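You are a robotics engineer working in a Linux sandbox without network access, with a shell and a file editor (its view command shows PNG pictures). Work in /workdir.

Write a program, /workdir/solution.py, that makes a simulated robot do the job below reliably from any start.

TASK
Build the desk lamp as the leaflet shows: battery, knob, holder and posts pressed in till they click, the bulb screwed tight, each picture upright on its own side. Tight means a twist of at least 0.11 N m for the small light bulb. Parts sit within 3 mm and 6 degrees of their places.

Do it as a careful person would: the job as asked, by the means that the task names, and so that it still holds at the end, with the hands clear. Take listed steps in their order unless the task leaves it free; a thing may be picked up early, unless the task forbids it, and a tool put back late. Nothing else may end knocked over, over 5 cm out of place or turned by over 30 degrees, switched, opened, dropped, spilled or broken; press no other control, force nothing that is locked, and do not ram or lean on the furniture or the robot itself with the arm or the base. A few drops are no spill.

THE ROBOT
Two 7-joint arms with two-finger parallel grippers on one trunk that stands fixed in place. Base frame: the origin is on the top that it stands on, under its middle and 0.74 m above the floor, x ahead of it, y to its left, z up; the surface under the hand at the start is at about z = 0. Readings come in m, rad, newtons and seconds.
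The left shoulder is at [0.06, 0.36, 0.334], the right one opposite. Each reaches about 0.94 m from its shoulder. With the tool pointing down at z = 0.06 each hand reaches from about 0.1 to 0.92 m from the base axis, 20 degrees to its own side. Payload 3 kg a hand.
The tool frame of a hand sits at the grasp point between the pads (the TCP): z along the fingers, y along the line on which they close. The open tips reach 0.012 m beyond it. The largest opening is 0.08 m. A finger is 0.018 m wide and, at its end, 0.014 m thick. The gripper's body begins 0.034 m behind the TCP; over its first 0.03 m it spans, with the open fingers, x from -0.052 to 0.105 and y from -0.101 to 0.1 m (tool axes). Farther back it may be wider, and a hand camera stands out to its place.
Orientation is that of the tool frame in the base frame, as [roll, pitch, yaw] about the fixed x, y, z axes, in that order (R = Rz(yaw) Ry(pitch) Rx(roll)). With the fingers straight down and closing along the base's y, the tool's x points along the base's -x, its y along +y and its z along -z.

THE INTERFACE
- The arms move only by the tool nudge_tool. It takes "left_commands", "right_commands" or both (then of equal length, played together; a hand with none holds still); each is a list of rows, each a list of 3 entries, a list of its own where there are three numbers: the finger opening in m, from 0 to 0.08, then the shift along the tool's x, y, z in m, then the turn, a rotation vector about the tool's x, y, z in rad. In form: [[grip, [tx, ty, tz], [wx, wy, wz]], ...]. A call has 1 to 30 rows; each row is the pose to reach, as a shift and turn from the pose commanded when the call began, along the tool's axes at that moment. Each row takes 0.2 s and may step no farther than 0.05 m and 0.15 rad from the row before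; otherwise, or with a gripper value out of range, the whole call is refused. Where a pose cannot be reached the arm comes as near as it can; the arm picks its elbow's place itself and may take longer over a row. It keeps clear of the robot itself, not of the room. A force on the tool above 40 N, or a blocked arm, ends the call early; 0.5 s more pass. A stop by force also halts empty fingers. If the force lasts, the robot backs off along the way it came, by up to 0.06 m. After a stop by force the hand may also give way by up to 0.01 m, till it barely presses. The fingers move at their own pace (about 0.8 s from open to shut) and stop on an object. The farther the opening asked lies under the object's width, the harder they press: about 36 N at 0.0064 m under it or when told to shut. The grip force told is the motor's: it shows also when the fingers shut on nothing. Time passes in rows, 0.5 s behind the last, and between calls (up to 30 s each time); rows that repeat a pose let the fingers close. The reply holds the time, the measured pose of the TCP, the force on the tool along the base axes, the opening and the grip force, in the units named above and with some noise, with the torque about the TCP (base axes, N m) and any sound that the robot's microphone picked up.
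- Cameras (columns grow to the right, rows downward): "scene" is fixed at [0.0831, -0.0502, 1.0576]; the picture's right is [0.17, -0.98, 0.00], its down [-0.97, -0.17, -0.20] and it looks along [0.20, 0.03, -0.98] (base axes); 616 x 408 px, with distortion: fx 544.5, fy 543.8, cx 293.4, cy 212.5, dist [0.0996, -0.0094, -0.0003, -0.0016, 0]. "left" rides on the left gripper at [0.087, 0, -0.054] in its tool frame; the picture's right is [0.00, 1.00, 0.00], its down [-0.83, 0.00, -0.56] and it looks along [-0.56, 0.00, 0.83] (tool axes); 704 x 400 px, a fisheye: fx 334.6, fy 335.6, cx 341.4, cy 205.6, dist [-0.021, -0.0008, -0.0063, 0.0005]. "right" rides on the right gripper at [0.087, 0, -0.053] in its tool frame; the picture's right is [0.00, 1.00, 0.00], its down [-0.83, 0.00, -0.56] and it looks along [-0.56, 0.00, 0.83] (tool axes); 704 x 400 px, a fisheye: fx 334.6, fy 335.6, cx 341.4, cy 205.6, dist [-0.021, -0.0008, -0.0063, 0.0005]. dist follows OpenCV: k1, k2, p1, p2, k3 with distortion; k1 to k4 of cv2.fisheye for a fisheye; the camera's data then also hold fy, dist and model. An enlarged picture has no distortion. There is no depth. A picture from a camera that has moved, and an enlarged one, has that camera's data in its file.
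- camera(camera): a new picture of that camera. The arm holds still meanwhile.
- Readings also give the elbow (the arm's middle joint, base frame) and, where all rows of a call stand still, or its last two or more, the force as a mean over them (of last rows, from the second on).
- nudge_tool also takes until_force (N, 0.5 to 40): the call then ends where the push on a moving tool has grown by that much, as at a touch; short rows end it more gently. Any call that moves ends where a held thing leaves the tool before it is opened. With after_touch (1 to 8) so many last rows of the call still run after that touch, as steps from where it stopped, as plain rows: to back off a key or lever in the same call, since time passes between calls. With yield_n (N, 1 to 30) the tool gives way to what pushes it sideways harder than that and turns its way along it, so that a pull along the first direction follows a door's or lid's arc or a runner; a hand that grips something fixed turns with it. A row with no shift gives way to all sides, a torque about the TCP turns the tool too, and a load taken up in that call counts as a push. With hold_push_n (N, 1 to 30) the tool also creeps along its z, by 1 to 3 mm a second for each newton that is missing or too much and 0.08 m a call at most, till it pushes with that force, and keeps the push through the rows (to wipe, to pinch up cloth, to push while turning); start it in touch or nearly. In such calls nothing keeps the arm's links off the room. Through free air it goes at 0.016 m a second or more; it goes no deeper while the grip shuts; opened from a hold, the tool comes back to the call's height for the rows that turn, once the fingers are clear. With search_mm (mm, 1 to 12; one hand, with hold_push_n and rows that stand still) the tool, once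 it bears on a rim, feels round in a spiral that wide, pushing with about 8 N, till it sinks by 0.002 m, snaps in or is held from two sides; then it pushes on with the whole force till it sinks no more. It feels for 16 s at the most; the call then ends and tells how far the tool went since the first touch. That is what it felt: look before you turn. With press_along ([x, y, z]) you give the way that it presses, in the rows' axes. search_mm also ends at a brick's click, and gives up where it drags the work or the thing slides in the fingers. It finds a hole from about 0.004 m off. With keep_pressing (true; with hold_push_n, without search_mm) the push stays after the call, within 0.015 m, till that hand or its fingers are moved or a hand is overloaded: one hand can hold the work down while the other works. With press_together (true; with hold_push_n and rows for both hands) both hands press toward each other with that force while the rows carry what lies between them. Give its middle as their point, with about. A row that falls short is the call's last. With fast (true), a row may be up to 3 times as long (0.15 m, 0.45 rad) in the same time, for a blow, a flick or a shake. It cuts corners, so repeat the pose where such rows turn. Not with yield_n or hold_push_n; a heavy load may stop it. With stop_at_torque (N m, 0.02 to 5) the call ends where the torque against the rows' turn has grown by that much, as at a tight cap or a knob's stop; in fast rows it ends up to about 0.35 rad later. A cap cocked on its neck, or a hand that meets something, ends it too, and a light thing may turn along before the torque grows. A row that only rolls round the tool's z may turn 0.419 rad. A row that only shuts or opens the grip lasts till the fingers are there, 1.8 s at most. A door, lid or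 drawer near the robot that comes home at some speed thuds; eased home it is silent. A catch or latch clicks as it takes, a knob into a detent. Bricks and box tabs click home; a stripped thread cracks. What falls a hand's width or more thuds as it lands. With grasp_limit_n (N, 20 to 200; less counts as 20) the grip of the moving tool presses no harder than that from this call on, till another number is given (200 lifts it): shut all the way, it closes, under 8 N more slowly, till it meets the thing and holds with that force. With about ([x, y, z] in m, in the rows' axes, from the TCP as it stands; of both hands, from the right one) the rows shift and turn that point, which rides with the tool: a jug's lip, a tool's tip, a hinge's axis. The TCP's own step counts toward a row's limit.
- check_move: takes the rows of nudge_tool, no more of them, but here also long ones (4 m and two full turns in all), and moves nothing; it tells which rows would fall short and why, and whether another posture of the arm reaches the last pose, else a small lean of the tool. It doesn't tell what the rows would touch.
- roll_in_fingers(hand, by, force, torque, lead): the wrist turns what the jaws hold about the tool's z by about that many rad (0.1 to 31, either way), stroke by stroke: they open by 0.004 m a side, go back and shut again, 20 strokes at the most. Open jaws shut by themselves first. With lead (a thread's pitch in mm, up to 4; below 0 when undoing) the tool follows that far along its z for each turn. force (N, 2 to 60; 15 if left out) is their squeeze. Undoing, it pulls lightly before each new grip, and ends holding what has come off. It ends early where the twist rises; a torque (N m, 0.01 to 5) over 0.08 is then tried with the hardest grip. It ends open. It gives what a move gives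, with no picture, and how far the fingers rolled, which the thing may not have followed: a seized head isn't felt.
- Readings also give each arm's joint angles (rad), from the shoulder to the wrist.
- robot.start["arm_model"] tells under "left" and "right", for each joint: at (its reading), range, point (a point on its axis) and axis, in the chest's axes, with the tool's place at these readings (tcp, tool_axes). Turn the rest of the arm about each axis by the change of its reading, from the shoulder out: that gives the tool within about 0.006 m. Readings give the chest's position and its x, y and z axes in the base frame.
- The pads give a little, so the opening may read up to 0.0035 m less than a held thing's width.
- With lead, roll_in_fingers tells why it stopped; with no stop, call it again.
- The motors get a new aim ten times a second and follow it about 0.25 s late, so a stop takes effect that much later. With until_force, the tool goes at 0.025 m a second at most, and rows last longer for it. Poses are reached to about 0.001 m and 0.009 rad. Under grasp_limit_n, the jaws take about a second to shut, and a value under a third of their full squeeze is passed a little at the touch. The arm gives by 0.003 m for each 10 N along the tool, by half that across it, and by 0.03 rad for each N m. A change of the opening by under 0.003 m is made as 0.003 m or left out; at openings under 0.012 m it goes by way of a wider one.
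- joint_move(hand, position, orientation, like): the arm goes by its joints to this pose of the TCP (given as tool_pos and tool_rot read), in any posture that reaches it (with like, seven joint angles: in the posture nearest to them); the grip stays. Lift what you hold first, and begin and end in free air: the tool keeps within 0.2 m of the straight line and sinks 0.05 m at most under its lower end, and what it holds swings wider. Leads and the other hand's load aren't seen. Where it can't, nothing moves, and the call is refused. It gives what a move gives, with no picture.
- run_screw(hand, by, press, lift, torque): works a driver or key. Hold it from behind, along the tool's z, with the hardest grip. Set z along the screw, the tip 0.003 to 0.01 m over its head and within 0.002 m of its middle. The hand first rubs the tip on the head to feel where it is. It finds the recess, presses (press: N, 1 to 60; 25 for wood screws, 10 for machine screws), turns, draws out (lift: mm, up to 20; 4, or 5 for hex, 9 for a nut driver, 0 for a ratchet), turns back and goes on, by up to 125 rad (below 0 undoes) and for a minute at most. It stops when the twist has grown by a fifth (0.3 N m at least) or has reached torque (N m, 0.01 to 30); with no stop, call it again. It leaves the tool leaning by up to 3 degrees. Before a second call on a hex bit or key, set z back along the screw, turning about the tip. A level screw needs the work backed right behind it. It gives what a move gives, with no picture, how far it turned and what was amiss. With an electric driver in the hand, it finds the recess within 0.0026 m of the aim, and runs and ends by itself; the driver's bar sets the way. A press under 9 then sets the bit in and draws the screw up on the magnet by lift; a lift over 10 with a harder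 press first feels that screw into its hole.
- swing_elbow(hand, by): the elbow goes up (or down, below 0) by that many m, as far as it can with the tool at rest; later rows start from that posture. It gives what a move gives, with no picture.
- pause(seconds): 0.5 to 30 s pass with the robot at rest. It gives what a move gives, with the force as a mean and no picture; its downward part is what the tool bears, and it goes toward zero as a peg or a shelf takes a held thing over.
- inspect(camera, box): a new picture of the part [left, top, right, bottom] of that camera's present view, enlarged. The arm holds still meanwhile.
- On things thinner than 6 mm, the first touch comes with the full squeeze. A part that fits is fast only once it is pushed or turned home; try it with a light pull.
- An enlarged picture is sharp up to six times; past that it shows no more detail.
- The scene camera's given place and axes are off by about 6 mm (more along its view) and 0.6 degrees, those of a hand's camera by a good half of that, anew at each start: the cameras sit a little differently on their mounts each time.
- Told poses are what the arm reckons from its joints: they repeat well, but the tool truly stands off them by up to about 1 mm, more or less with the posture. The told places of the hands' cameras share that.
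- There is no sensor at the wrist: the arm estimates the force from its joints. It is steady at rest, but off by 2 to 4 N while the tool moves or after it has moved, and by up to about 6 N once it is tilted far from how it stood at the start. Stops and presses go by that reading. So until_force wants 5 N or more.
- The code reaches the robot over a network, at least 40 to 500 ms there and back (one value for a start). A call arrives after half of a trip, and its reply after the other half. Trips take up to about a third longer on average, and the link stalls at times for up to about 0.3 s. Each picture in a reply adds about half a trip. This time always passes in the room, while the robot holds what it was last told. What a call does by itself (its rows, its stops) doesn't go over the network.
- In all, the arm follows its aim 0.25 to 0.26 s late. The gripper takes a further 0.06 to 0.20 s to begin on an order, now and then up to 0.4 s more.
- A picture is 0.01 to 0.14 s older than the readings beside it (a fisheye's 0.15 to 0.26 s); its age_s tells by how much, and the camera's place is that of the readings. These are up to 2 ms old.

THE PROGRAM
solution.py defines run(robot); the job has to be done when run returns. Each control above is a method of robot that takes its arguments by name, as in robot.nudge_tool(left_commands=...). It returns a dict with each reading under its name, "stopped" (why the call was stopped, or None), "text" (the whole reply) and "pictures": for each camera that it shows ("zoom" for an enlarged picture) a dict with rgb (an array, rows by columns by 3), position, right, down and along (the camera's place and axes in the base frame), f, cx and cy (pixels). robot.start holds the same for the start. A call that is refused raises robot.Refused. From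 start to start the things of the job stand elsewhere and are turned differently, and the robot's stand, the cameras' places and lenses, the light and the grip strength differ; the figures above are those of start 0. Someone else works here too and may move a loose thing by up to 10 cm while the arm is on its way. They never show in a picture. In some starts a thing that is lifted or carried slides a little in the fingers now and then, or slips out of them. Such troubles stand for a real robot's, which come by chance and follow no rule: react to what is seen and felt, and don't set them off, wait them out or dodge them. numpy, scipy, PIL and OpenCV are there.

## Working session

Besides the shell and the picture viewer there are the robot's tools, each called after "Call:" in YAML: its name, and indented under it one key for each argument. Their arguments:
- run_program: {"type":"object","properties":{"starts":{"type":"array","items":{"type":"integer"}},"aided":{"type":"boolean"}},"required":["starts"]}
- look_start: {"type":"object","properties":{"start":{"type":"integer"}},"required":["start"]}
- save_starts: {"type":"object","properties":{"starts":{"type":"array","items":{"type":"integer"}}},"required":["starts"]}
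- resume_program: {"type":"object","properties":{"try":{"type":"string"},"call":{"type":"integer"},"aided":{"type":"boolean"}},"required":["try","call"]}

Start 0 reads:
clock: 0.0
left_tool_pos: [0.557, 0.0562, 0.2592]
left_tool_rot: [3.142, 0.0, 3.142]
left_force: [0.0, 0.0, 0.0]
left_torque: [0.0, 0.0, 0.0]
left_grip_width: 0.0801
left_grasp_force: 0.1
left_joint angles: [0.574, 0.18, -0.026, 2.033, 0.005, 0.929, 0.545]
left_elbow: [0.177, 0.2868, 0.6301]
right_tool_pos: [0.4033, -0.3884, 0.3019]
right_tool_rot: [3.14, -0.002, -3.142]
right_force: [0.0, 0.0, 0.0]
right_torque: [0.0, 0.0, 0.0]
right_grip_width: 0.0801
right_grasp_force: 0.0
right_joint angles: [-0.115, -0.611, 0.031, 2.733, 0.021, 1.019, -0.099]
right_elbow: [-0.052, -0.3441, 0.6399]
chest position: [0.0002, 0.0001, 0.3339]
chest axes: [[1.0, 0.0004, 0.0], [-0.0004, 1.0, 0.0], [0.0, 0.0, 1.0]]
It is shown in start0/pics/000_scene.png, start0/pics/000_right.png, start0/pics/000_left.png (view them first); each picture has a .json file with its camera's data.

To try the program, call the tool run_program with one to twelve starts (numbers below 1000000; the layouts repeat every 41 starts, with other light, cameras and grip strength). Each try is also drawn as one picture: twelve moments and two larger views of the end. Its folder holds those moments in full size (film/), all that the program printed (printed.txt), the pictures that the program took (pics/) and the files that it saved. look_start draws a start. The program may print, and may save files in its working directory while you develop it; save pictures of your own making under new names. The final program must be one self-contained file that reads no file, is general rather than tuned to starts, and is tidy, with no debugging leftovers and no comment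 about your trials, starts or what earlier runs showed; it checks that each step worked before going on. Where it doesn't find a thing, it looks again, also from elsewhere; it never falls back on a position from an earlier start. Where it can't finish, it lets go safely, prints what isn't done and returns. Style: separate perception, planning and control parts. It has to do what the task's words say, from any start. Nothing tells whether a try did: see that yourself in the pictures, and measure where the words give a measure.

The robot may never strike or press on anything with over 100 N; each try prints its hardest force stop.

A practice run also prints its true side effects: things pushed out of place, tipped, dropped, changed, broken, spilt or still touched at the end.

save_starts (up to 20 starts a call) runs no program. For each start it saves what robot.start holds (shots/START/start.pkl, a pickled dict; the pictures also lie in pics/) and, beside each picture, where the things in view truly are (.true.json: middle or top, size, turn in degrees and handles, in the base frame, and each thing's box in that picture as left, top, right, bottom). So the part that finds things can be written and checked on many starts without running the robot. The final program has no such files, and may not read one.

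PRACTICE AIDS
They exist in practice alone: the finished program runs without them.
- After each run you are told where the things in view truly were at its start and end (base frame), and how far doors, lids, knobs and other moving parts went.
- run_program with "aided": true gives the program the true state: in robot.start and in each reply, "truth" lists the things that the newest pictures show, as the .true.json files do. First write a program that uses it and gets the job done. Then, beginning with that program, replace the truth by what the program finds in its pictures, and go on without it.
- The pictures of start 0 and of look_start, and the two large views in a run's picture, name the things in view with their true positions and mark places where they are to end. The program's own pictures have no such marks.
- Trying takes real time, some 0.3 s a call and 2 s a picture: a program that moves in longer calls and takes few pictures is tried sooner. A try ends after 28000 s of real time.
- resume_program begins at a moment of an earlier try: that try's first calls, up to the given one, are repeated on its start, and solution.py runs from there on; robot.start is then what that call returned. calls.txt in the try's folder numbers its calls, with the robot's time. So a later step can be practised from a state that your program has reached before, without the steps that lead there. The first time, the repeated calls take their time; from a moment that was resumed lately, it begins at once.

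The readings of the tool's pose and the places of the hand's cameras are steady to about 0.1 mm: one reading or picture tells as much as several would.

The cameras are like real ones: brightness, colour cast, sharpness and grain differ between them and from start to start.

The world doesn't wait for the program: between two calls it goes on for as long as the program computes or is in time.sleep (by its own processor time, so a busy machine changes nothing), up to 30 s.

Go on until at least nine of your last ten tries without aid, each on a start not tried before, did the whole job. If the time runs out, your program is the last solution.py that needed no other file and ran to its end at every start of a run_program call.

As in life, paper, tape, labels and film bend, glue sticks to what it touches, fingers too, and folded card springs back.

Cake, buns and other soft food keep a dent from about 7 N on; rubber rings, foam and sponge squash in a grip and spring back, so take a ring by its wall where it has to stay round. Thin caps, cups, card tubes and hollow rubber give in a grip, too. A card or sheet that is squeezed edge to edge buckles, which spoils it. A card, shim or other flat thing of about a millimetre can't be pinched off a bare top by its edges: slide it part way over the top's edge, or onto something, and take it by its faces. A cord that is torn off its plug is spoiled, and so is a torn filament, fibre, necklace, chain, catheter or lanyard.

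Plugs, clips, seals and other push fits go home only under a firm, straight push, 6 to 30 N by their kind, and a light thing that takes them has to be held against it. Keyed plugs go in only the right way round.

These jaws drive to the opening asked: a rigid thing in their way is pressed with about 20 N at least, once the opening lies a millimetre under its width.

```bash
cd /workdir; ls -laR . | head -50; cat start0/pics/*.json; nproc; free -g; python3 -V; pip list 2>/dev/null
```

```text
.:
total 16
drwxr-xr-x  4 agent agent 4096 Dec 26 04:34 .
drwxr-xr-x 22 root  root  4096 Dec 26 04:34 ..
drwxr-xr-x  2 agent agent 4096 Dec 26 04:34 pics
drwxr-xr-x  3 agent agent 4096 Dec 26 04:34 start0

./pics:
total 8
drwxr-xr-x 2 agent agent 4096 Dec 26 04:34 .
drwxr-xr-x 4 agent agent 4096 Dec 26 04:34 ..

./start0:
total 12
drwxr-xr-x 3 agent agent 4096 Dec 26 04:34 .
drwxr-xr-x 4 agent agent 4096 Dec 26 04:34 ..
drwxr-xr-x 2 agent agent 4096 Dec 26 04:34 pics

./start0/pics:
total 996
drwxr-xr-x 2 agent agent   4096 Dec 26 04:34 .
drwxr-xr-x 3 agent agent   4096 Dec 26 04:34 ..
-rw-r--r-- 1 agent agent    272 Jan  1  1970 000_left.json
-rw-r--r-- 1 agent agent 346175 Jan  1  1970 000_left.png
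-rw-r--r-- 1 agent agent    270 Jan  1  1970 000_right.json
-rw-r--r-- 1 agent agent 324014 Jan  1  1970 000_right.png
-rw-r--r-- 1 agent agent    278 Jan  1  1970 000_scene.json
-rw-r--r-- 1 agent agent 323544 Jan  1  1970 000_scene.png
{"position": [0.4708, 0.056, 0.3129], "right": [-0.0004, 1.0, 0.0014], "down": [0.8273, -0.0005, 0.5618], "along": [0.5618, 0.0014, -0.8273], "f": 334.6, "cx": 341.4, "cy": 205.6, "fy": 335.6, "dist": [-0.021, -0.0008, -0.0063, 0.0005], "model": "fisheye", "age_s": 0.157}{"position": [0.3177, -0.3883, 0.3559], "right": [0.0006, 1.0, 0.0024], "down": [0.828, -0.0018, 0.5608], "along": [0.5608, 0.0016, -0.828], "f": 334.6, "cx": 341.4, "cy": 205.6, "fy": 335.6, "dist": [-0.021, -0.0008, -0.0063, 0.0005], "model": "fisheye", "age_s": 0.19}{"position": [0.0831, -0.0502, 1.0576], "right": [0.175, -0.9846, 0.0], "down": [-0.9651, -0.1715, -0.1981], "along": [0.1951, 0.0347, -0.9802], "f": 544.5, "cx": 293.4, "cy": 212.5, "fy": 543.8, "dist": [0.0996, -0.0094, -0.0003, -0.0016, 0], "model": "radial", "age_s": 0.098}2
               total        used        free      shared  buff/cache   available
Mem:               3           0           3           0           0           3
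Swap:              0           0           0
Python 3.13.15
```

View /workdir/start0/pics/000_scene.png

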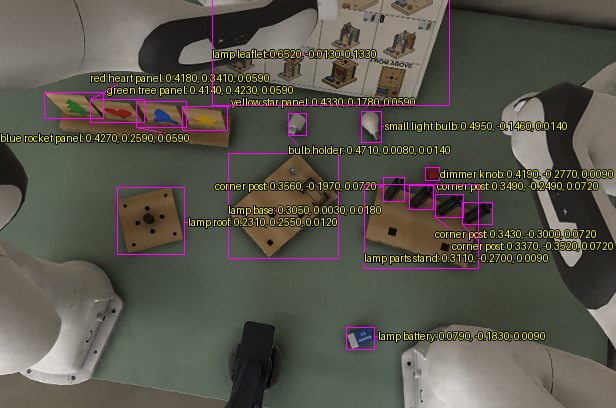

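View /workdir/start0/pics/000_right.png

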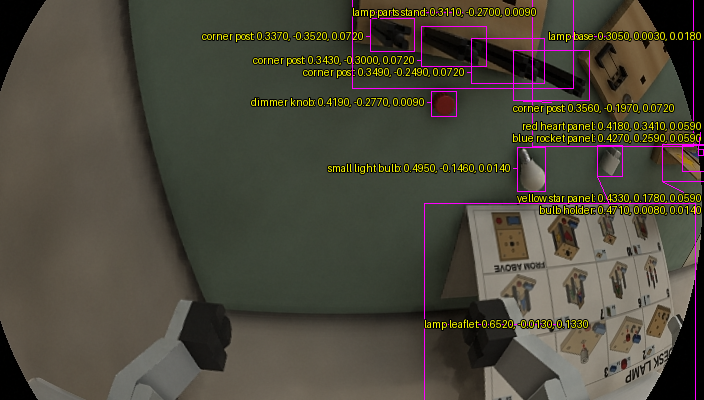

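View /workdir/start0/pics/000_left.png

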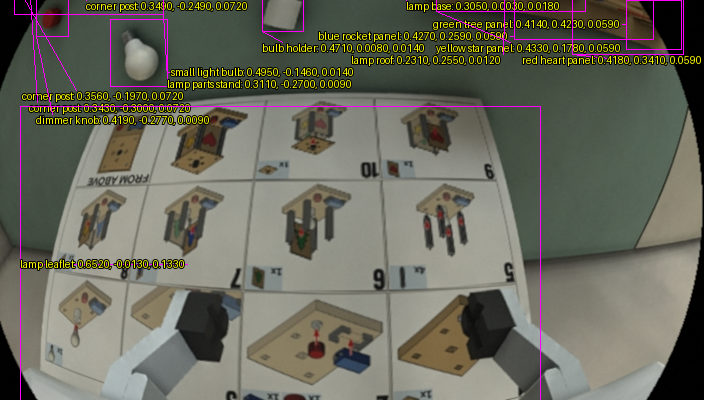

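Call:
save_starts:
  starts: [0,1,2,3,4,5,6,7,8,9,10,11,12,13,14,15,16,17,18,19]

```text
shots/0: start.pkl, pics/000_scene.true.json, pics/000_right.true.json, pics/000_left.true.json
shots/1: start.pkl, pics/000_scene.true.json, pics/000_right.true.json, pics/000_left.true.json
shots/2: start.pkl, pics/000_scene.true.json, pics/000_right.true.json, pics/000_left.true.json
shots/3: start.pkl, pics/000_scene.true.json, pics/000_right.true.json, pics/000_left.true.json
shots/4: start.pkl, pics/000_scene.true.json, pics/000_right.true.json, pics/000_left.true.json
shots/5: start.pkl, pics/000_scene.true.json, pics/000_right.true.json, pics/000_left.true.json
shots/6: start.pkl, pics/000_scene.true.json, pics/000_right.true.json, pics/000_left.true.json
shots/7: start.pkl, pics/000_scene.true.json, pics/000_right.true.json, pics/000_left.true.json
shots/8: start.pkl, pics/000_scene.true.json, pics/000_right.true.json, pics/000_left.true.json
shots/9: start.pkl, pics/000_scene.true.json, pics/000_right.true.json, pics/000_left.true.json
shots/10: start.pkl, pics/000_scene.true.json, pics/000_right.true.json, pics/000_left.true.json
shots/11: start.pkl, pics/000_scene.true.json, pics/000_right.true.json, pics/000_left.true.json
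shots/12: start.pkl, pics/000_scene.true.json, pics/000_right.true.json, pics/000_left.true.json
shots/13: start.pkl, pics/000_scene.true.json, pics/000_right.true.json, pics/000_left.true.json
shots/14: start.pkl, pics/000_scene.true.json, pics/000_right.true.json, pics/000_left.true.json
shots/15: start.pkl, pics/000_scene.true.json, pics/000_right.true.json, pics/000_left.true.json
shots/16: start.pkl, pics/000_scene.true.json, pics/000_right.true.json, pics/000_left.true.json
shots/17: start.pkl, pics/000_scene.true.json, pics/000_right.true.json, pics/000_left.true.json
shots/18: start.pkl, pics/000_scene.true.json, pics/000_right.true.json, pics/000_left.true.json
shots/19: start.pkl, pics/000_scene.true.json, pics/000_right.true.json, pics/000_left.true.json
```

```bash
cd /workdir; ls -R shots | head -40; python3 -c "
import numpy, scipy, cv2, PIL; print(numpy.__version__, scipy.__version__, cv2.__version__, PIL.__version__)"; python3 -c "import matplotlib" ; python3 -c "import mujoco"; python3 -c "import torch"; python3 -c "import sklearn"; python3 -c "import skimage"; which gcc g++ cc
```

```text
shots:
0
1
10
11
12
13
14
15
16
17
18
19
2
3
4
5
6
7
8
9

shots/0:
pics
start.pkl

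shots/0/pics:
000_left.json
000_left.png
000_left.true.json
000_right.json
000_right.png
000_right.true.json
000_scene.json
000_scene.png
000_scene.true.json

shots/1:
pics
start.pkl
2.3.5 1.16.1 4.12.0 12.3.0Traceback (most recent call last):
  File "<string>", line 1, in <module>
    import matplotlib
ModuleNotFoundError: No module named 'matplotlib'
Traceback (most recent call last):
  File "<string>", line 1, in <module>
    import torch
ModuleNotFoundError: No module named 'torch'
Traceback (most recent call last):
  File "<string>", line 1, in <module>
    import sklearn
ModuleNotFoundError: No module named 'sklearn'
Traceback (most recent call last):
  File "<string>", line 1, in <module>
    import skimage
ModuleNotFoundError: No module named 'skimage'
which: no gcc in (/usr/local/sbin:/usr/local/bin:/usr/sbin:/usr/bin:/sbin:/bin)
which: no g++ in (/usr/local/sbin:/usr/local/bin:/usr/sbin:/usr/bin:/sbin:/bin)
which: no cc in (/usr/local/sbin:/usr/local/bin:/usr/sbin:/usr/bin:/sbin:/bin)
```

```bash
cd /workdir; cat shots/0/pics/000_scene.true.json; echo; python3 -c "
import pickle
s=pickle.load(open('shots/0/start.pkl','rb'))
for k,v in s.items():
    if k=='pictures':
        for n,p in v.items(): print(n,{a:(b.shape if hasattr(b,'shape') else b) for a,b in p.items()})
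    else: print(k,':',v)
"
```

```text
{"time_s": 0.0, "things": [{"name": "lamp base", "centre": [0.305, 0.003, 0.018], "size": [0.12, 0.18, 0.035], "yaw": 52.0, "tilt": 0, "foot_top_z": [0.0, 0.035], "box": [228, 153, 338, 258]}, {"name": "green tree panel", "centre": [0.414, 0.423, 0.059], "size": [0.071, 0.003, 0.109], "yaw": -86.0, "tilt": 1, "foot_top_z": [0.004, 0.113], "box": [44, 92, 103, 118]}, {"name": "blue rocket panel", "centre": [0.427, 0.259, 0.059], "size": [0.071, 0.003, 0.109], "yaw": -86.0, "tilt": 1, "foot_top_z": [0.004, 0.113], "box": [136, 101, 186, 127]}, {"name": "yellow star panel", "centre": [0.433, 0.178, 0.059], "size": [0.071, 0.003, 0.109], "yaw": -86.0, "tilt": 1, "foot_top_z": [0.004, 0.113], "box": [182, 106, 227, 130]}, {"name": "red heart panel", "centre": [0.418, 0.341, 0.059], "size": [0.071, 0.003, 0.109], "yaw": -86.0, "tilt": 1, "foot_top_z": [0.004, 0.113], "box": [90, 99, 144, 122]}, {"name": "lamp roof", "centre": [0.231, 0.255, 0.012], "size": [0.108, 0.108, 0.024], "yaw": 115.0, "tilt": 0, "foot_top_z": [0.0, 0.024], "box": [117, 187, 184, 254]}, {"name": "corner post", "centre": [0.356, -0.197, 0.072], "size": [0.016, 0.016, 0.13], "yaw": -97.0, "tilt": 0, "foot_top_z": [0.007, 0.137], "box": [383, 177, 404, 201]}, {"name": "corner post", "centre": [0.349, -0.249, 0.072], "size": [0.016, 0.016, 0.13], "yaw": -97.0, "tilt": 0, "foot_top_z": [0.007, 0.137], "box": [409, 185, 433, 209]}, {"name": "corner post", "centre": [0.343, -0.3, 0.072], "size": [0.016, 0.016, 0.13], "yaw": -97.0, "tilt": 0, "foot_top_z": [0.007, 0.137], "box": [435, 194, 463, 217]}, {"name": "corner post", "centre": [0.337, -0.352, 0.072], "size": [0.016, 0.016, 0.13], "yaw": -97.0, "tilt": 0, "foot_top_z": [0.007, 0.137], "box": [462, 202, 492, 224]},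 {"name": "bulb holder", "centre": [0.471, 0.008, 0.014], "size": [0.028, 0.028, 0.037], "yaw": 163.0, "tilt": 90, "foot_top_z": [0.0, 0.028], "box": [288, 113, 306, 135]}, {"name": "small light bulb", "centre": [0.495, -0.146, 0.014], "size": [0.035, 0.035, 0.061], "yaw": -75.0, "tilt": 75, "foot_top_z": [-0.018, 0.045], "box": [361, 111, 381, 142]}, {"name": "lamp battery", "centre": [0.079, -0.183, 0.009], "size": [0.048, 0.026, 0.017], "yaw": 120.0, "tilt": 0, "foot_top_z": [0.0, 0.017], "box": [346, 327, 374, 349]}, {"name": "dimmer knob", "centre": [0.419, -0.277, 0.009], "size": [0.023, 0.023, 0.017], "yaw": -51.0, "tilt": 0, "foot_top_z": [0.0, 0.017], "box": [425, 167, 439, 180]}, {"name": "lamp leaflet", "centre": [0.652, -0.013, 0.133], "size": [0.42, 0.193, 0.265], "yaw": -90.0, "tilt": 0, "foot_top_z": [0.0, 0.265], "box": [212, -2, 449, 105]}, {"name": "lamp parts stand", "centre": [0.311, -0.27, 0.009], "size": [0.2, 0.11, 0.018], "yaw": -97.0, "tilt": 0, "foot_top_z": [0.0, 0.018], "box": [364, 184, 478, 268]}]}
stopped : None
text : clock: 0.0
left_tool_pos: [0.557, 0.0562, 0.2592]
left_tool_rot: [3.142, 0.0, 3.142]
left_force: [0.0, 0.0, 0.0]
left_torque: [0.0, 0.0, 0.0]
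left_grip_width: 0.0801
left_grasp_force: 0.1
left_joint angles: [0.574, 0.18, -0.026, 2.033, 0.005, 0.929, 0.545]
left_elbow: [0.177, 0.2868, 0.6301]
right_tool_pos: [0.4033, -0.3884, 0.3019]
right_tool_rot: [3.14, -0.002, -3.142]
right_force: [0.0, 0.0, 0.0]
right_torque: [0.0, 0.0, 0.0]
right_grip_width: 0.0801
right_grasp_force: 0.0
right_joint angles: [-0.115, -0.611, 0.031, 2.733, 0.021, 1.019, -0.099]
right_elbow: [-0.052, -0.3441, 0.6399]
chest position: [0.0002, 0.0001, 0.3339]
chest axes: [[1.0, 0.0004, 0.0], [-0.0004, 1.0, 0.0], [0.0, 0.0, 1.0]]
clock : 0.0
left_tool_pos : [0.557, 0.0562, 0.2592]
left_tool_rot : [3.142, 0.0, 3.142]
left_force : [0.0, 0.0, 0.0]
left_torque : [0.0, 0.0, 0.0]
left_grip_width : 0.0801
left_grasp_force : 0.1
left_joint angles : [0.574, 0.18, -0.026, 2.033, 0.005, 0.929, 0.545]
left_elbow : [0.177, 0.2868, 0.6301]
right_tool_pos : [0.4033, -0.3884, 0.3019]
right_tool_rot : [3.14, -0.002, -3.142]
right_force : [0.0, 0.0, 0.0]
right_torque : [0.0, 0.0, 0.0]
right_grip_width : 0.0801
right_grasp_force : 0.0
right_joint angles : [-0.115, -0.611, 0.031, 2.733, 0.021, 1.019, -0.099]
right_elbow : [-0.052, -0.3441, 0.6399]
chest position : [0.0002, 0.0001, 0.3339]
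chest axes : [[1.0, 0.0004, 0.0], [-0.0004, 1.0, 0.0], [0.0, 0.0, 1.0]]
scene {'position': (3,), 'right': (3,), 'down': (3,), 'along': (3,), 'f': 544.5, 'cx': 293.4, 'cy': 212.5, 'fy': 543.8, 'dist': (5,), 'model': 'radial', 'age_s': 0.098, 'rgb': (408, 616, 3)}
right {'position': (3,), 'right': (3,), 'down': (3,), 'along': (3,), 'f': 334.6, 'cx': 341.4, 'cy': 205.6, 'fy': 335.6, 'dist': (4,), 'model': 'fisheye', 'age_s': 0.19, 'rgb': (400, 704, 3)}
left {'position': (3,), 'right': (3,), 'down': (3,), 'along': (3,), 'f': 334.6, 'cx': 341.4, 'cy': 205.6, 'fy': 335.6, 'dist': (4,), 'model': 'fisheye', 'age_s': 0.157, 'rgb': (400, 704, 3)}
arm_model : {'left': {'at': [0.57456, 0.17925, -0.0267, 2.03401, 0.00593, 0.92834, 0.54489], 'range': [[-2.86234, 2.86234], [-1.72788, 1.72788], [-2.86234, 2.86234], [0.10472, 3.03687], [-2.86234, 2.86234], [-0.57596, 3.12414], [-3.64774, 2.07694]], 'point': [[0.06, 0.36, 0.0], [0.06, 0.36, 0.0], [0.1073, 0.3294, 0.311], [0.1766, 0.2871, 0.2963], [0.4816, 0.1018, 0.1322], [0.4816, 0.1018, 0.1322], [0.5569, 0.0562, 0.0252]], 'axis': [[0.0, 0.0, -1.0], [0.5434, 0.8395, 0.0], [-0.1497, 0.0969, -0.984], [0.5212, 0.8535, 0.0048], [-0.6848, 0.4148, 0.5992], [0.5182, 0.8553, 0.0001], [-0.0001, 0.0, 1.0]], 'slides': [False, False, False, False, False, False, False], 'tcp': [0.5569, 0.0562, -0.0748], 'tool_axes': [[-1.0, -0.0001, -0.0001], [-0.0001, 1.0, 0.0], [0.0001, 0.0, -1.0]]}, 'right': {'at': [-0.11484, -0.61017, 0.03072, 2.73319, 0.02182, 1.01945, -0.10036], 'range': [[-2.86234, 2.86234], [-1.72788, 1.72788], [-2.86234, 2.86234], [0.10472, 3.03687], [-2.86234, 2.86234], [-0.57596, 3.12414], [-3.64774, 2.07694]], 'point': [[0.06, -0.36, 0.0], [0.06, -0.36, 0.0], [-0.1199, -0.3392, 0.259], [-0.0525, -0.3445, 0.3063], [0.316, -0.38, 0.175], [0.316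, -0.38, 0.175], [0.4034, -0.3888, 0.0679]], 'axis': [[0.0, 0.0, 1.0], [0.1147, 0.9934, 0.0], [-0.5693, 0.0657, 0.8195], [0.0897, 0.9958, -0.0176], [0.847, -0.0855, -0.5247], [0.101, 0.9949, 0.0009], [-0.001, 0.0011, -1.0]], 'slides': [False, False, False, False, False, False, False], 'tcp': [0.4033, -0.3886, -0.0321], 'tool_axes': [[-1.0, 0.0009, 0.001], [0.0009, 1.0, 0.0011], [-0.001, 0.0011, -1.0]]}}
```

```bash
cd /workdir; mkdir -p tmp; python3 -c "
from PIL import Image
for a in range(0,20,6):
    W=Image.new('RGB',(616*3,408*2))
    for i in range(6):
        if a+i<20:
            W.paste(Image.open(f'shots/{a+i}/pics/000_scene.png'),(616*(i%3),408*(i//3)))
    W.save(f'tmp/sc{a}.png')
"
```

```text
(no output)
```

View /workdir/tmp/sc0.png

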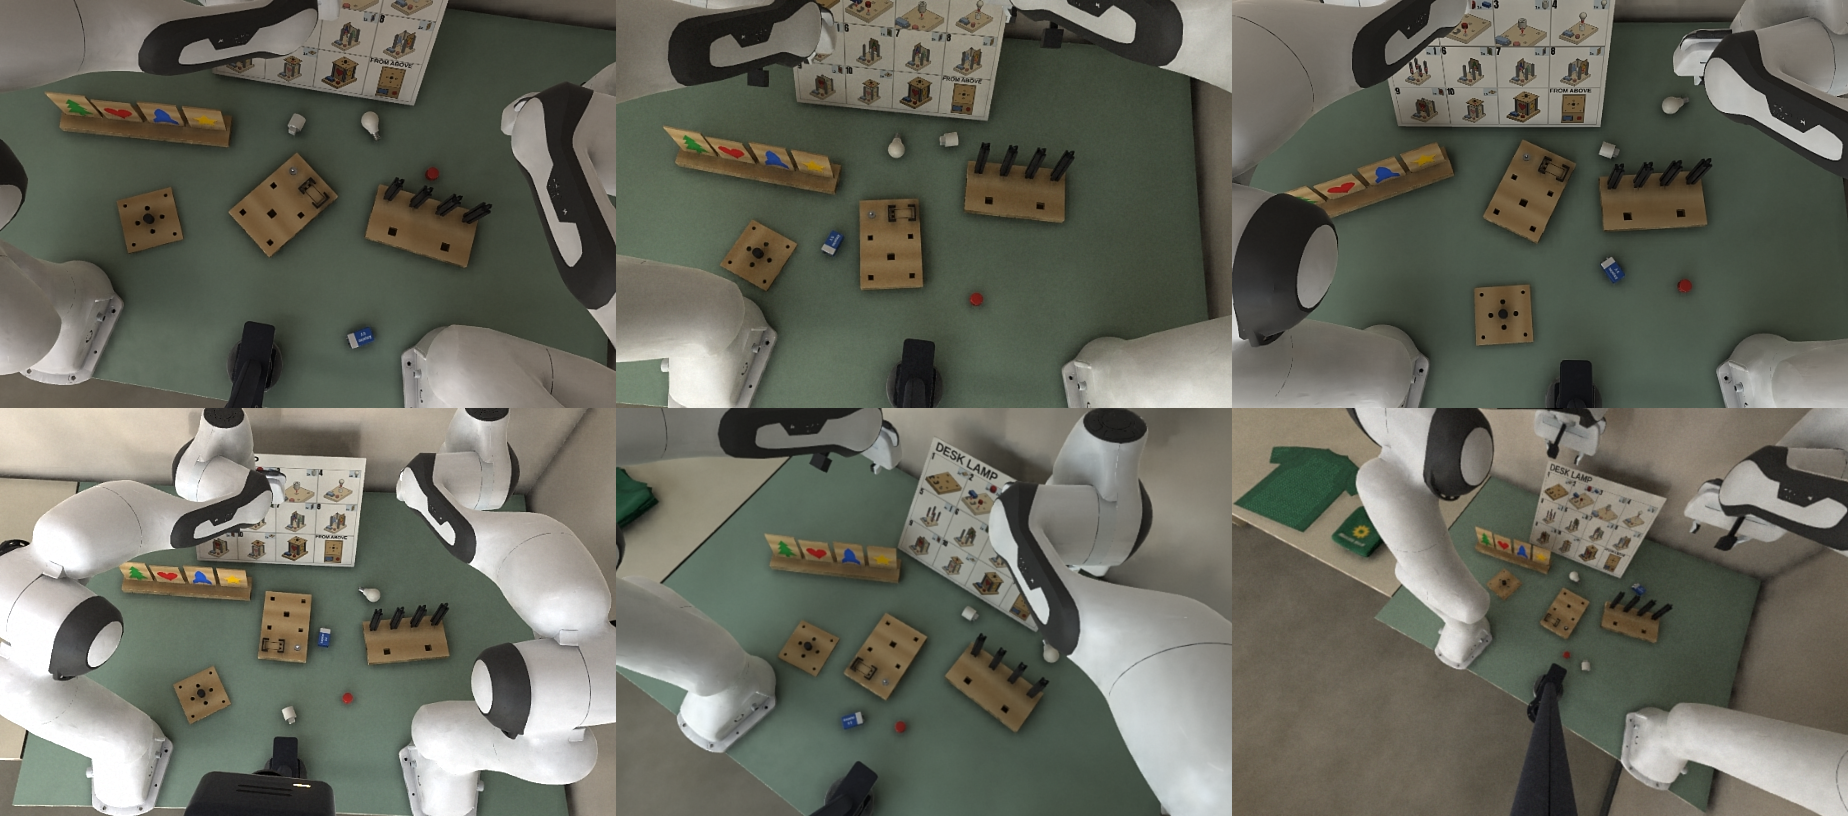

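View /workdir/tmp/sc6.png

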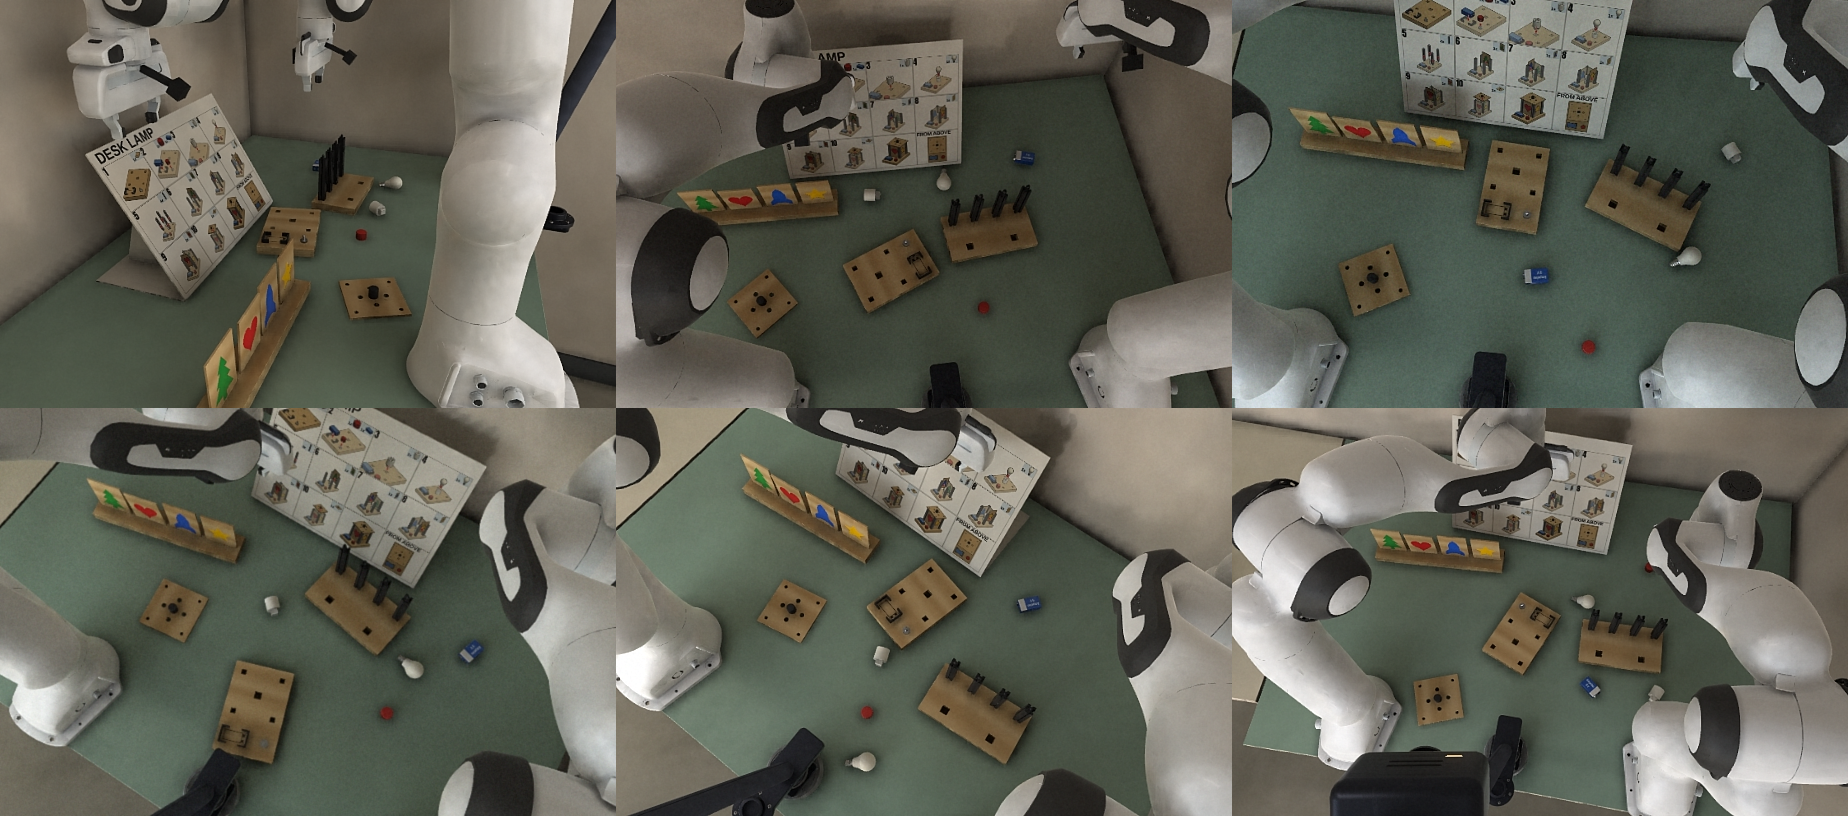

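```bash
cd /workdir; python3 -c "
import json,pickle
for s in range(20):
    T={}
    for c in ['scene','left','right']:
        for t in json.load(open(f'shots/{s}/pics/000_{c}.true.json'))['things']:
            T[(t['name'],tuple(t['centre']))]=t
    st=pickle.load(open(f'shots/{s}/start.pkl','rb'))
    print(s,'L',st['left_tool_pos'],'R',st['right_tool_pos'],'cam',st['pictures']['scene']['position'])
    if s<4:
      for k in sorted(T):
        t=T[k]; print('   ',t['name'],t['centre'],t['size'],t['yaw'],t['tilt'])
    else:
      print('    ','; '.join(f\"{T[k]['name'].split()[-1]} {T[k]['centre'][:2]} {T[k]['yaw']:.0f}/{T[k]['tilt']}\" for k in sorted(T) if 'post' not in k[0] and ('panel' not in k[0] or 'red' in k[0])))
"
```

```text
0 L [0.557, 0.0562, 0.2592] R [0.4033, -0.3884, 0.3019] cam [ 0.0831 -0.0502  1.0576]
    blue rocket panel [0.427, 0.259, 0.059] [0.071, 0.003, 0.109] -86.0 1
    bulb holder [0.471, 0.008, 0.014] [0.028, 0.028, 0.037] 163.0 90
    corner post [0.337, -0.352, 0.072] [0.016, 0.016, 0.13] -97.0 0
    corner post [0.343, -0.3, 0.072] [0.016, 0.016, 0.13] -97.0 0
    corner post [0.349, -0.249, 0.072] [0.016, 0.016, 0.13] -97.0 0
    corner post [0.356, -0.197, 0.072] [0.016, 0.016, 0.13] -97.0 0
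    dimmer knob [0.419, -0.277, 0.009] [0.023, 0.023, 0.017] -51.0 0
    green tree panel [0.414, 0.423, 0.059] [0.071, 0.003, 0.109] -86.0 1
    lamp base [0.305, 0.003, 0.018] [0.12, 0.18, 0.035] 52.0 0
    lamp battery [0.079, -0.183, 0.009] [0.048, 0.026, 0.017] 120.0 0
    lamp leaflet [0.652, -0.013, 0.133] [0.42, 0.193, 0.265] -90.0 0
    lamp parts stand [0.311, -0.27, 0.009] [0.2, 0.11, 0.018] -97.0 0
    lamp roof [0.231, 0.255, 0.012] [0.108, 0.108, 0.024] 115.0 0
    red heart panel [0.418, 0.341, 0.059] [0.071, 0.003, 0.109] -86.0 1
    small light bulb [0.495, -0.146, 0.014] [0.035, 0.035, 0.061] -75.0 75
    yellow star panel [0.433, 0.178, 0.059] [0.071, 0.003, 0.109] -86.0 1
1 L [0.499, 0.2818, 0.2685] R [0.5624, -0.136, 0.3365] cam [-0.0172  0.0067  1.005 ]
    blue rocket panel [0.4, 0.326, 0.059] [0.071, 0.003, 0.109] -95.0 1
    bulb holder [0.504, -0.019, 0.014] [0.028, 0.028, 0.037] 105.0 90
    corner post [0.438, -0.243, 0.072] [0.016, 0.016, 0.13] -90.0 0
    corner post [0.438, -0.191, 0.072] [0.016, 0.016, 0.13] -90.0 0
    corner post [0.438, -0.139, 0.072] [0.016, 0.016, 0.13] -90.0 0
    corner post [0.438, -0.087, 0.072] [0.016, 0.016, 0.13] -90.0 0
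    dimmer knob [0.171, -0.101, 0.009] [0.023, 0.023, 0.017] 165.0 0
    green tree panel [0.413, 0.489, 0.059] [0.071, 0.003, 0.109] -95.0 1
    lamp base [0.264, 0.076, 0.018] [0.12, 0.18, 0.035] 99.0 0
    lamp battery [0.25, 0.191, 0.009] [0.048, 0.026, 0.017] 160.0 0
    lamp leaflet [0.66, 0.11, 0.133] [0.42, 0.193, 0.265] -90.0 0
    lamp roof [0.215, 0.332, 0.012] [0.108, 0.108, 0.024] 157.0 0
    panel stand [0.402, 0.367, 0.01] [0.332, 0.06, 0.02] -95.0 0
    red heart panel [0.404, 0.408, 0.059] [0.071, 0.003, 0.109] -95.0 1
    small light bulb [0.48, 0.089, 0.014] [0.035, 0.035, 0.061] -61.0 75
    yellow star panel [0.393, 0.244, 0.059] [0.071, 0.003, 0.109] -95.0 1
2 L [0.6091, 0.2764, 0.2805] R [0.5123, -0.2301, 0.2765] cam [0.0906 0.0749 1.0911]
    blue rocket panel [0.417, 0.368, 0.059] [0.071, 0.003, 0.109] -69.0 1
    bulb holder [0.486, -0.076, 0.014] [0.028, 0.028, 0.037] -110.0 90
    corner post [0.411, -0.078, 0.072] [0.016, 0.016, 0.13] -86.0 0
    corner post [0.415, -0.13, 0.072] [0.016, 0.016, 0.13] -86.0 0
    corner post [0.419, -0.182, 0.072] [0.016, 0.016, 0.13] -86.0 0
    corner post [0.423, -0.233, 0.072] [0.016, 0.016, 0.13] -86.0 0
    dimmer knob [0.215, -0.215, 0.009] [0.023, 0.023, 0.017] 90.0 0
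    green tree panel [0.357, 0.521, 0.059] [0.071, 0.003, 0.109] -69.0 1
    lamp base [0.399, 0.085, 0.018] [0.12, 0.18, 0.035] 65.0 0
    lamp battery [0.244, -0.077, 0.009] [0.048, 0.026, 0.017] 35.0 0
    lamp leaflet [0.635, 0.152, 0.133] [0.42, 0.193, 0.265] -89.0 0
    lamp parts stand [0.382, -0.158, 0.009] [0.2, 0.11, 0.018] -86.0 0
    lamp roof [0.154, 0.131, 0.012] [0.108, 0.108, 0.024] 5.0 0
    red heart panel [0.384, 0.443, 0.059] [0.071, 0.003, 0.109] -69.0 1
    small light bulb [0.591, -0.213, 0.014] [0.035, 0.035, 0.061] -6.0 75
    yellow star panel [0.446, 0.291, 0.059] [0.071, 0.003, 0.109] -69.0 1
3 L [0.5477, 0.1182, 0.2869] R [0.529, -0.3088, 0.3385] cam [-0.1214 -0.0281  1.3418]
    blue rocket panel [0.477, 0.233, 0.059] [0.071, 0.003, 0.109] -92.0 1
    bulb holder [0.139, -0.006, 0.014] [0.028, 0.028, 0.037] -157.0 90
    corner post [0.368, -0.208, 0.072] [0.016, 0.016, 0.13] -83.0 0
    corner post [0.375, -0.259, 0.072] [0.016, 0.016, 0.13] -83.0 0
    corner post [0.382, -0.311, 0.072] [0.016, 0.016, 0.13] -83.0 0
    corner post [0.389, -0.363, 0.072] [0.016, 0.016, 0.13] -83.0 0
    dimmer knob [0.188, -0.145, 0.009] [0.023, 0.023, 0.017] 165.0 0
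    green tree panel [0.483, 0.397, 0.059] [0.071, 0.003, 0.109] -92.0 1
    lamp base [0.368, 0.014, 0.018] [0.12, 0.18, 0.035] -93.0 0
    lamp battery [0.344, -0.086, 0.009] [0.048, 0.026, 0.017] -7.0 0
    lamp leaflet [0.645, 0.046, 0.133] [0.42, 0.193, 0.265] -91.0 0
    lamp roof [0.186, 0.211, 0.012] [0.108, 0.108, 0.024] -62.0 0
    panel stand [0.477, 0.274, 0.01] [0.332, 0.06, 0.02] -92.0 0
    red heart panel [0.477, 0.315, 0.059] [0.071, 0.003, 0.109] -92.0 1
    small light bulb [0.467, -0.2, 0.014] [0.035, 0.035, 0.061] 25.0 75
    yellow star panel [0.473, 0.151, 0.059] [0.071, 0.003, 0.109] -92.0 1
4 L [0.5304, 0.344, 0.3338] R [0.5322, -0.0663, 0.3505] cam [ 0.0622 -0.1044  1.0333]
     holder [0.509, 0.016] -92/90; knob [0.185, 0.003] 147/0; base [0.303, 0.127] -87/0; battery [0.136, 0.099] -39/0; leaflet [0.661, 0.07] -91/0; roof [0.215, 0.295] 97/0; panel [0.412, 0.416] -62/1; bulb [0.534, -0.187] 13/75
5 L [0.6297, 0.2966, 0.3367] R [0.5245, -0.1867, 0.3469] cam [-0.1087  0.0271  0.8817]
     holder [0.143, -0.081] 28/90; knob [0.144, -0.006] -73/0; base [0.293, 0.072] -94/0; battery [0.529, -0.141] 69/0; leaflet [0.633, 0.154] -87/0; stand [0.381, -0.16] -79/0; roof [0.293, 0.35] -15/0; panel [0.422, 0.423] -82/1; bulb [0.454, 0.1] -79/75
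6 L [0.6386, 0.2624, 0.2964] R [0.4863, -0.2773, 0.2607] cam [0.1062 0.9382 0.5584]
     holder [0.261, -0.098] 140/90; knob [0.276, 0.025] 127/0; base [0.429, 0.062] -168/0; battery [0.481, -0.322] 95/0; leaflet [0.622, 0.138] -90/0; stand [0.365, -0.174] -92/0; roof [0.209, 0.227] -65/0; panel [0.353, 0.449] -90/1; bulb [0.259, -0.255] -50/75
7 L [0.547, 0.2145, 0.2568] R [0.5829, -0.3613, 0.3365] cam [-0.0554  0.0762  1.0917]
     holder [0.487, 0.107] -99/90; knob [0.191, -0.11] 79/0; base [0.297, 0.08] 23/0; battery [0.551, -0.274] 72/0; leaflet [0.652, 0.091] -90/0; roof [0.258, 0.364] 127/0; panel [0.481, 0.397] -91/1; bulb [0.512, -0.068] 24/75
8 L [0.6782, 0.1252, 0.3163] R [0.5051, -0.4239, 0.2944] cam [ 0.0292 -0.0595  1.0547]
     holder [0.515, -0.439] -150/90; knob [0.105, -0.171] 33/0; base [0.405, -0.004] -94/0; battery [0.227, -0.063] 100/0; leaflet [0.636, 0.026] -93/0; stand [0.391, -0.264] -113/0; roof [0.195, 0.244] 27/0; panel [0.474, 0.306] -93/1; bulb [0.287, -0.346] -167/75
9 L [0.5154, 0.2516, 0.2614] R [0.5936, -0.2714, 0.2876] cam [ 0.0584 -0.1321  1.1169]
     holder [0.375, 0.105] -135/90; knob [0.306, -0.208] 149/0; base [0.17, 0.018] -72/0; battery [0.507, -0.293] 163/0; leaflet [0.671, 0.081] -91/0; roof [0.261, 0.28] -173/0; panel [0.402, 0.437] -77/1; bulb [0.415, -0.201] 22/75
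10 L [0.6088, 0.1249, 0.2425] R [0.56, -0.3768, 0.2454] cam [ 0.0912 -0.1934  1.065 ]
     holder [0.274, 0.013] -158/90; knob [0.169, -0.036] -109/0; base [0.415, 0.026] -104/0; battery [0.56, -0.164] 141/0; leaflet [0.65, 0.164] -91/0; roof [0.241, 0.23] 100/0; panel [0.43, 0.384] -84/1; bulb [0.087, -0.086] -172/75
11 L [0.5567, 0.0561, 0.2975] R [0.4495, -0.3286, 0.2504] cam [-0.1205 -0.0753  1.3589]
     holder [0.199, -0.327] 154/90; knob [0.533, -0.281] -145/0; base [0.298, 0.016] 68/0; battery [0.19, -0.172] -130/0; leaflet [0.654, 0.041] -92/0; stand [0.307, -0.232] -88/0; roof [0.101, 0.187] -160/0; panel [0.471, 0.305] -86/1; bulb [0.41, -0.123] 114/75
12 L [0.5375, 0.166, 0.3307] R [0.5777, -0.2323, 0.3058] cam [ 0.13   -0.1504  1.0301]
     holder [0.493, -0.157] -25/90; knob [0.222, 0.017] 151/0; base [0.357, 0.023] -89/0; battery [0.204, 0.085] 10/0; leaflet [0.667, 0.0] -90/0; roof [0.112, 0.18] -89/0; panel [0.421, 0.333] -71/1; bulb [0.508, -0.03] -29/75
13 L [0.5578, 0.16, 0.29] R [0.5015, -0.3874, 0.2714] cam [0.1667 0.8553 0.4645]
     holder [0.17, 0.029] 40/90; knob [0.221, -0.303] -113/0; base [0.404, 0.0] 89/0; battery [0.159, -0.134] 95/0; stand [0.401, -0.223] -64/0; roof [0.106, 0.188] 152/0; panel [0.452, 0.303] -97/1; bulb [0.4, -0.398] -142/75
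14 L [0.6323, 0.2688, 0.326] R [0.5216, -0.2647, 0.2422] cam [0.0423 0.0464 0.9824]
     holder [0.338, -0.043] 16/90; knob [0.085, -0.094] -78/0; base [0.336, 0.065] -90/0; battery [0.163, -0.141] -132/0; leaflet [0.594, 0.012] -98/0; stand [0.319, -0.188] -79/0; roof [0.151, 0.213] -142/0; panel [0.33, 0.352] -75/1; bulb [0.182, 0.036] 69/75
15 L [0.5094, 0.1814, 0.2939] R [0.5085, -0.2575, 0.2845] cam [ 0.085  -0.1358  1.015 ]
     holder [0.182, -0.045] -145/90; knob [0.316, -0.004] -50/0; base [0.346, 0.1] -90/0; battery [0.415, -0.022] 126/0; leaflet [0.646, 0.084] -88/0; stand [0.374, -0.2] -88/0; roof [0.17, 0.233] 18/0; panel [0.413, 0.431] -67/1; bulb [0.492, 0.095] 25/75
16 L [0.6376, 0.2224, 0.3275] R [0.5501, -0.3464, 0.3221] cam [0.0912 0.7673 0.6097]
     holder [0.21, -0.02] 96/90; knob [0.251, 0.136] -48/0; base [0.388, 0.007] 64/0; battery [0.236, -0.108] 82/0; leaflet [0.653, 0.099] -93/0; stand [0.419, -0.221] -94/0; roof [0.312, 0.261] -176/0; panel [0.435, 0.342] -84/1; bulb [0.307, -0.332] -75/75
17 L [0.5714, 0.3385, 0.281] R [0.6138, -0.2892, 0.2962] cam [0.0401 0.0693 1.0443]
     holder [0.483, -0.056] -15/90; knob [0.124, 0.064] 118/0; base [0.369, 0.089] 165/0; battery [0.129, -0.064] -69/0; leaflet [0.65, 0.207] -88/0; roof [0.184, 0.282] 89/0; panel [0.394, 0.415] -77/1; bulb [0.272, -0.322] -78/75
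18 L [0.6004, 0.3581, 0.2869] R [0.599, -0.1992, 0.3475] cam [0.01   0.0756 1.0372]
     holder [0.293, -0.158] 10/90; knob [0.382, -0.024] -136/0; base [0.3, 0.084] -93/0; battery [0.13, 0.051] 140/0; leaflet [0.65, 0.028] -90/0; roof [0.102, 0.178] -78/0; panel [0.412, 0.416] -68/1; bulb [0.448, 0.004] 45/75
19 L [0.6742, 0.0942, 0.267] R [0.4656, -0.295, 0.3017] cam [0.009  0.7711 0.5188]
     holder [0.252, -0.16] 74/90; base [0.349, 0.017] -79/0; leaflet [0.632, -0.062] -94/0; stand [0.381, -0.25] -90/0; roof [0.242, 0.291] 8/0; panel [0.403, 0.338] -69/1; bulb [0.457, -0.322] -154/75
```

```bash
cd /workdir; mkdir -p dev; cat > dev/exlib.py <<'EOF'
import numpy as np, math, json, pickle
from scipy.spatial.transform import Rotation as Rot
def Rm(rpy): return Rot.from_euler('xyz',rpy).as_matrix()
def rpy(R): return [float(a) for a in Rot.from_matrix(R).as_euler('xyz')]
def Rz(a): return Rot.from_rotvec([0,0,a]).as_matrix()
def Ry(a): return Rot.from_rotvec([0,a,0]).as_matrix()
def Rx(a): return Rot.from_rotvec([a,0,0]).as_matrix()
DOWN=np.diag([-1.,1,-1])
class X:
    def __init__(s,robot):
        s.r=robot; s.last=robot.start; s.g={'left':.08,'right':.08}
    def pose(s,h): return np.array(s.last[h+'_tool_pos']),Rm(s.last[h+'_tool_rot'])
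    def go(s,h,p,R=None,g=None,step=.045,**kw):
        if g is not None: s.g[h]=g
        p0,R0=s.pose(h)
        if R is None: R=R0
        d=R0.T@(np.array(p)-p0); w=Rot.from_matrix(R0.T@R).as_rotvec()
        n=max(1,math.ceil(np.linalg.norm(d)/step),math.ceil(np.linalg.norm(w)/.14))
        m=min(n,30)
        rows=[[s.g[h],(d*(i+1)/n).tolist(),(w*(i+1)/n).tolist()] for i in range(m)]
        s.last=s.r.nudge_tool(**{h+'_commands':rows},**kw)
        if n>30 and not s.last['stopped']: return s.go(h,p,R,g,step,**kw)
        p1,R1=s.pose(h)
        print('go',h,np.round(p,4),'err',np.round((p1-p)*1000,1),round(Rot.from_matrix(R1.T@R).magnitude(),4),s.last['stopped'],s.last['clock'],list(s.last['pictures']))
        return s.last
    def look(s,h,target,R,dist):
        cam=np.array([.087,0,-.054]); al=np.array([-.56,0,.828])
        return s.go(h,np.array(target)-R@(cam+al*dist),R)
EOF
cat dev/exlib.py > solution.py; cat >> solution.py <<'EOF'
def run(robot):
    x=X(robot)
    r=x.go('left',[.45,.2,.40],DOWN)
    print(r['text']); print(r.keys())
    x.go('left',[.3,.5,.40],DOWN)
    r=robot.camera(camera='scene'); print(r['text'])
    # leaflet
    x.go('right',[.40,-.2,.33],DOWN)
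    x.look('right',[.64,-.013,.14],DOWN@Ry(-.35),.30)
    r=robot.camera(camera='right')
    for j in range(3):
        for i in range(3):
            l=120+i*150; t=20+j*120
            r=robot.inspect(camera='right',box=[l,t,l+170,t+135])
    print(r['text']); print({k:{a:b for a,b in v.items() if a!='rgb'} for k,v in r['pictures'].items()})
EOF
```

```text
(no output)
```

Call:
run_program:
  starts: [0]
  aided: true

```text
start 0: the program ran to its end; ended at 11 s after 15 calls; force stops 0; side effects: none; picture: runs/002_start0/film.png
truly, at the start (base frame, m): lamp base middle [0.305, 0.003, 0.018], turned 52.0 degrees; green tree panel middle [0.414, 0.423, 0.059], turned -86.0 degrees; blue rocket panel middle [0.427, 0.259, 0.059], turned -86.0 degrees; yellow star panel middle [0.433, 0.178, 0.059], turned -86.0 degrees; red heart panel middle [0.418, 0.341, 0.059], turned -86.0 degrees; lamp roof middle [0.231, 0.255, 0.012], turned 115.0 degrees; corner post middle [0.356, -0.197, 0.072], turned -97.0 degrees; corner post middle [0.349, -0.249, 0.072], turned -97.0 degrees; corner post middle [0.343, -0.3, 0.072], turned -97.0 degrees; corner post middle [0.337, -0.352, 0.072], turned -97.0 degrees; bulb holder middle [0.471, 0.008, 0.014], turned 163.0 degrees; small light bulb middle [0.495, -0.146, 0.014], turned -75.0 degrees; lamp battery middle [0.079, -0.183, 0.009], turned 120.0 degrees; dimmer knob middle [0.419, -0.277, 0.009], turned -51.0 degrees; lamp leaflet middle [0.652, -0.013, 0.133], turned -90.0 degrees; lamp parts stand middle [0.311, -0.27, 0.009], turned -97.0 degrees
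truly, at the end (base frame, m): lamp base middle [0.305, 0.003, 0.018], turned 52.0 degrees; green tree panel middle [0.414, 0.423, 0.059], turned -86.0 degrees; blue rocket panel middle [0.427, 0.259, 0.059], turned -86.0 degrees; yellow star panel middle [0.433, 0.178, 0.059], turned -86.0 degrees; red heart panel middle [0.418, 0.341, 0.059], turned -86.0 degrees; lamp roof middle [0.231, 0.255, 0.012], turned 115.0 degrees; corner post middle [0.356, -0.197, 0.072], turned -97.0 degrees; corner post middle [0.349, -0.249, 0.072], turned -97.0 degrees; corner post middle [0.343, -0.3, 0.072], turned -97.0 degrees; bulb holder middle [0.471, 0.008, 0.014], turned 163.0 degrees; small light bulb middle [0.495, -0.146, 0.014], turned -75.0 degrees; lamp battery middle [0.079, -0.183, 0.009], turned 120.0 degrees; dimmer knob middle [0.419, -0.277, 0.009], turned -51.0 degrees; lamp leaflet middle [0.652, -0.013, 0.133], turned -90.0 degrees; lamp parts stand middle [0.311, -0.27, 0.009], turned -97.0 degrees; panel stand middle [0.422, 0.3, 0.01], turned -86.0 degrees
go left [0.45 0.2  0.4 ] err [-0.5  0.4 -0.3] 0.0041 None 1.8 []
clock: 1.8
left_tool_pos: [0.4495, 0.2004, 0.3997]
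left_tool_rot: [-3.138, 0.001, -3.14]
left_force: [0.1, 1.7, 3.0]
left_torque: [-0.05, 0.03, -0.03]
left_grip_width: 0.0801
left_grasp_force: 0.1
left_joint angles: [0.489, -0.435, -0.087, 2.339, -0.037, 1.232, 0.422]
left_elbow: [0.012, 0.3941, 0.655]
right_tool_pos: [0.4033, -0.3882, 0.3018]
right_tool_rot: [3.14, -0.002, -3.142]
right_force: [-0.9, 0.3, -0.5]
right_torque: [-0.03, -0.08, 0.02]
right_grip_width: 0.0801
right_grasp_force: 0.1
right_joint angles: [-0.115, -0.609, 0.031, 2.733, 0.023, 1.019, -0.101]
right_elbow: [-0.052, -0.3449, 0.64]
left joints allow a turn about the tool's z of: [5.061, -1.745]
chest position: [0.0002, 0.0001, 0.3339]
chest axes: [[1.0, 0.0001, 0.0], [-0.0001, 1.0, 0.0], [0.0, 0.0, 1.0]]
dict_keys(['stopped', 'text', 'clock', 'left_tool_pos', 'left_tool_rot', 'left_force', 'left_torque', 'left_grip_width', 'left_grasp_force', 'left_joint angles', 'left_elbow', 'right_tool_pos', 'right_tool_rot', 'right_force', 'right_torque', 'right_grip_width', 'right_grasp_force', 'right_joint angles', 'right_elbow', "left joints allow a turn about the tool's z of", 'chest position', 'chest axes', 'truth', 'pictures'])
go left [0.3 0.5 0.4] err [ 0.2 -0.1  0.9] 0.0044 None 4.1 []
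taken
go right [ 0.4  -0.2   0.33] err [ 0.2 -0.2 -0.1] 0.0044 None 6.0 []
go right [ 0.4973 -0.013   0.2948] err [-0.3  0.4  0.5] 0.0045 None 7.9 []
2.37 times; it has an f, cx and cy of its own
{'zoom': {'position': array([ 0.3978, -0.0128,  0.3157]), 'right': array([1.0e-04, 1.0e+00, 4.6e-03]), 'down': array([ 0.5805, -0.0038,  0.8143]), 'along': array([ 0.8143,  0.0025, -0.5805]), 'f': 793.8, 'cx': -192.0, 'cy': -54.5, 'age_s': 0.199}}
```

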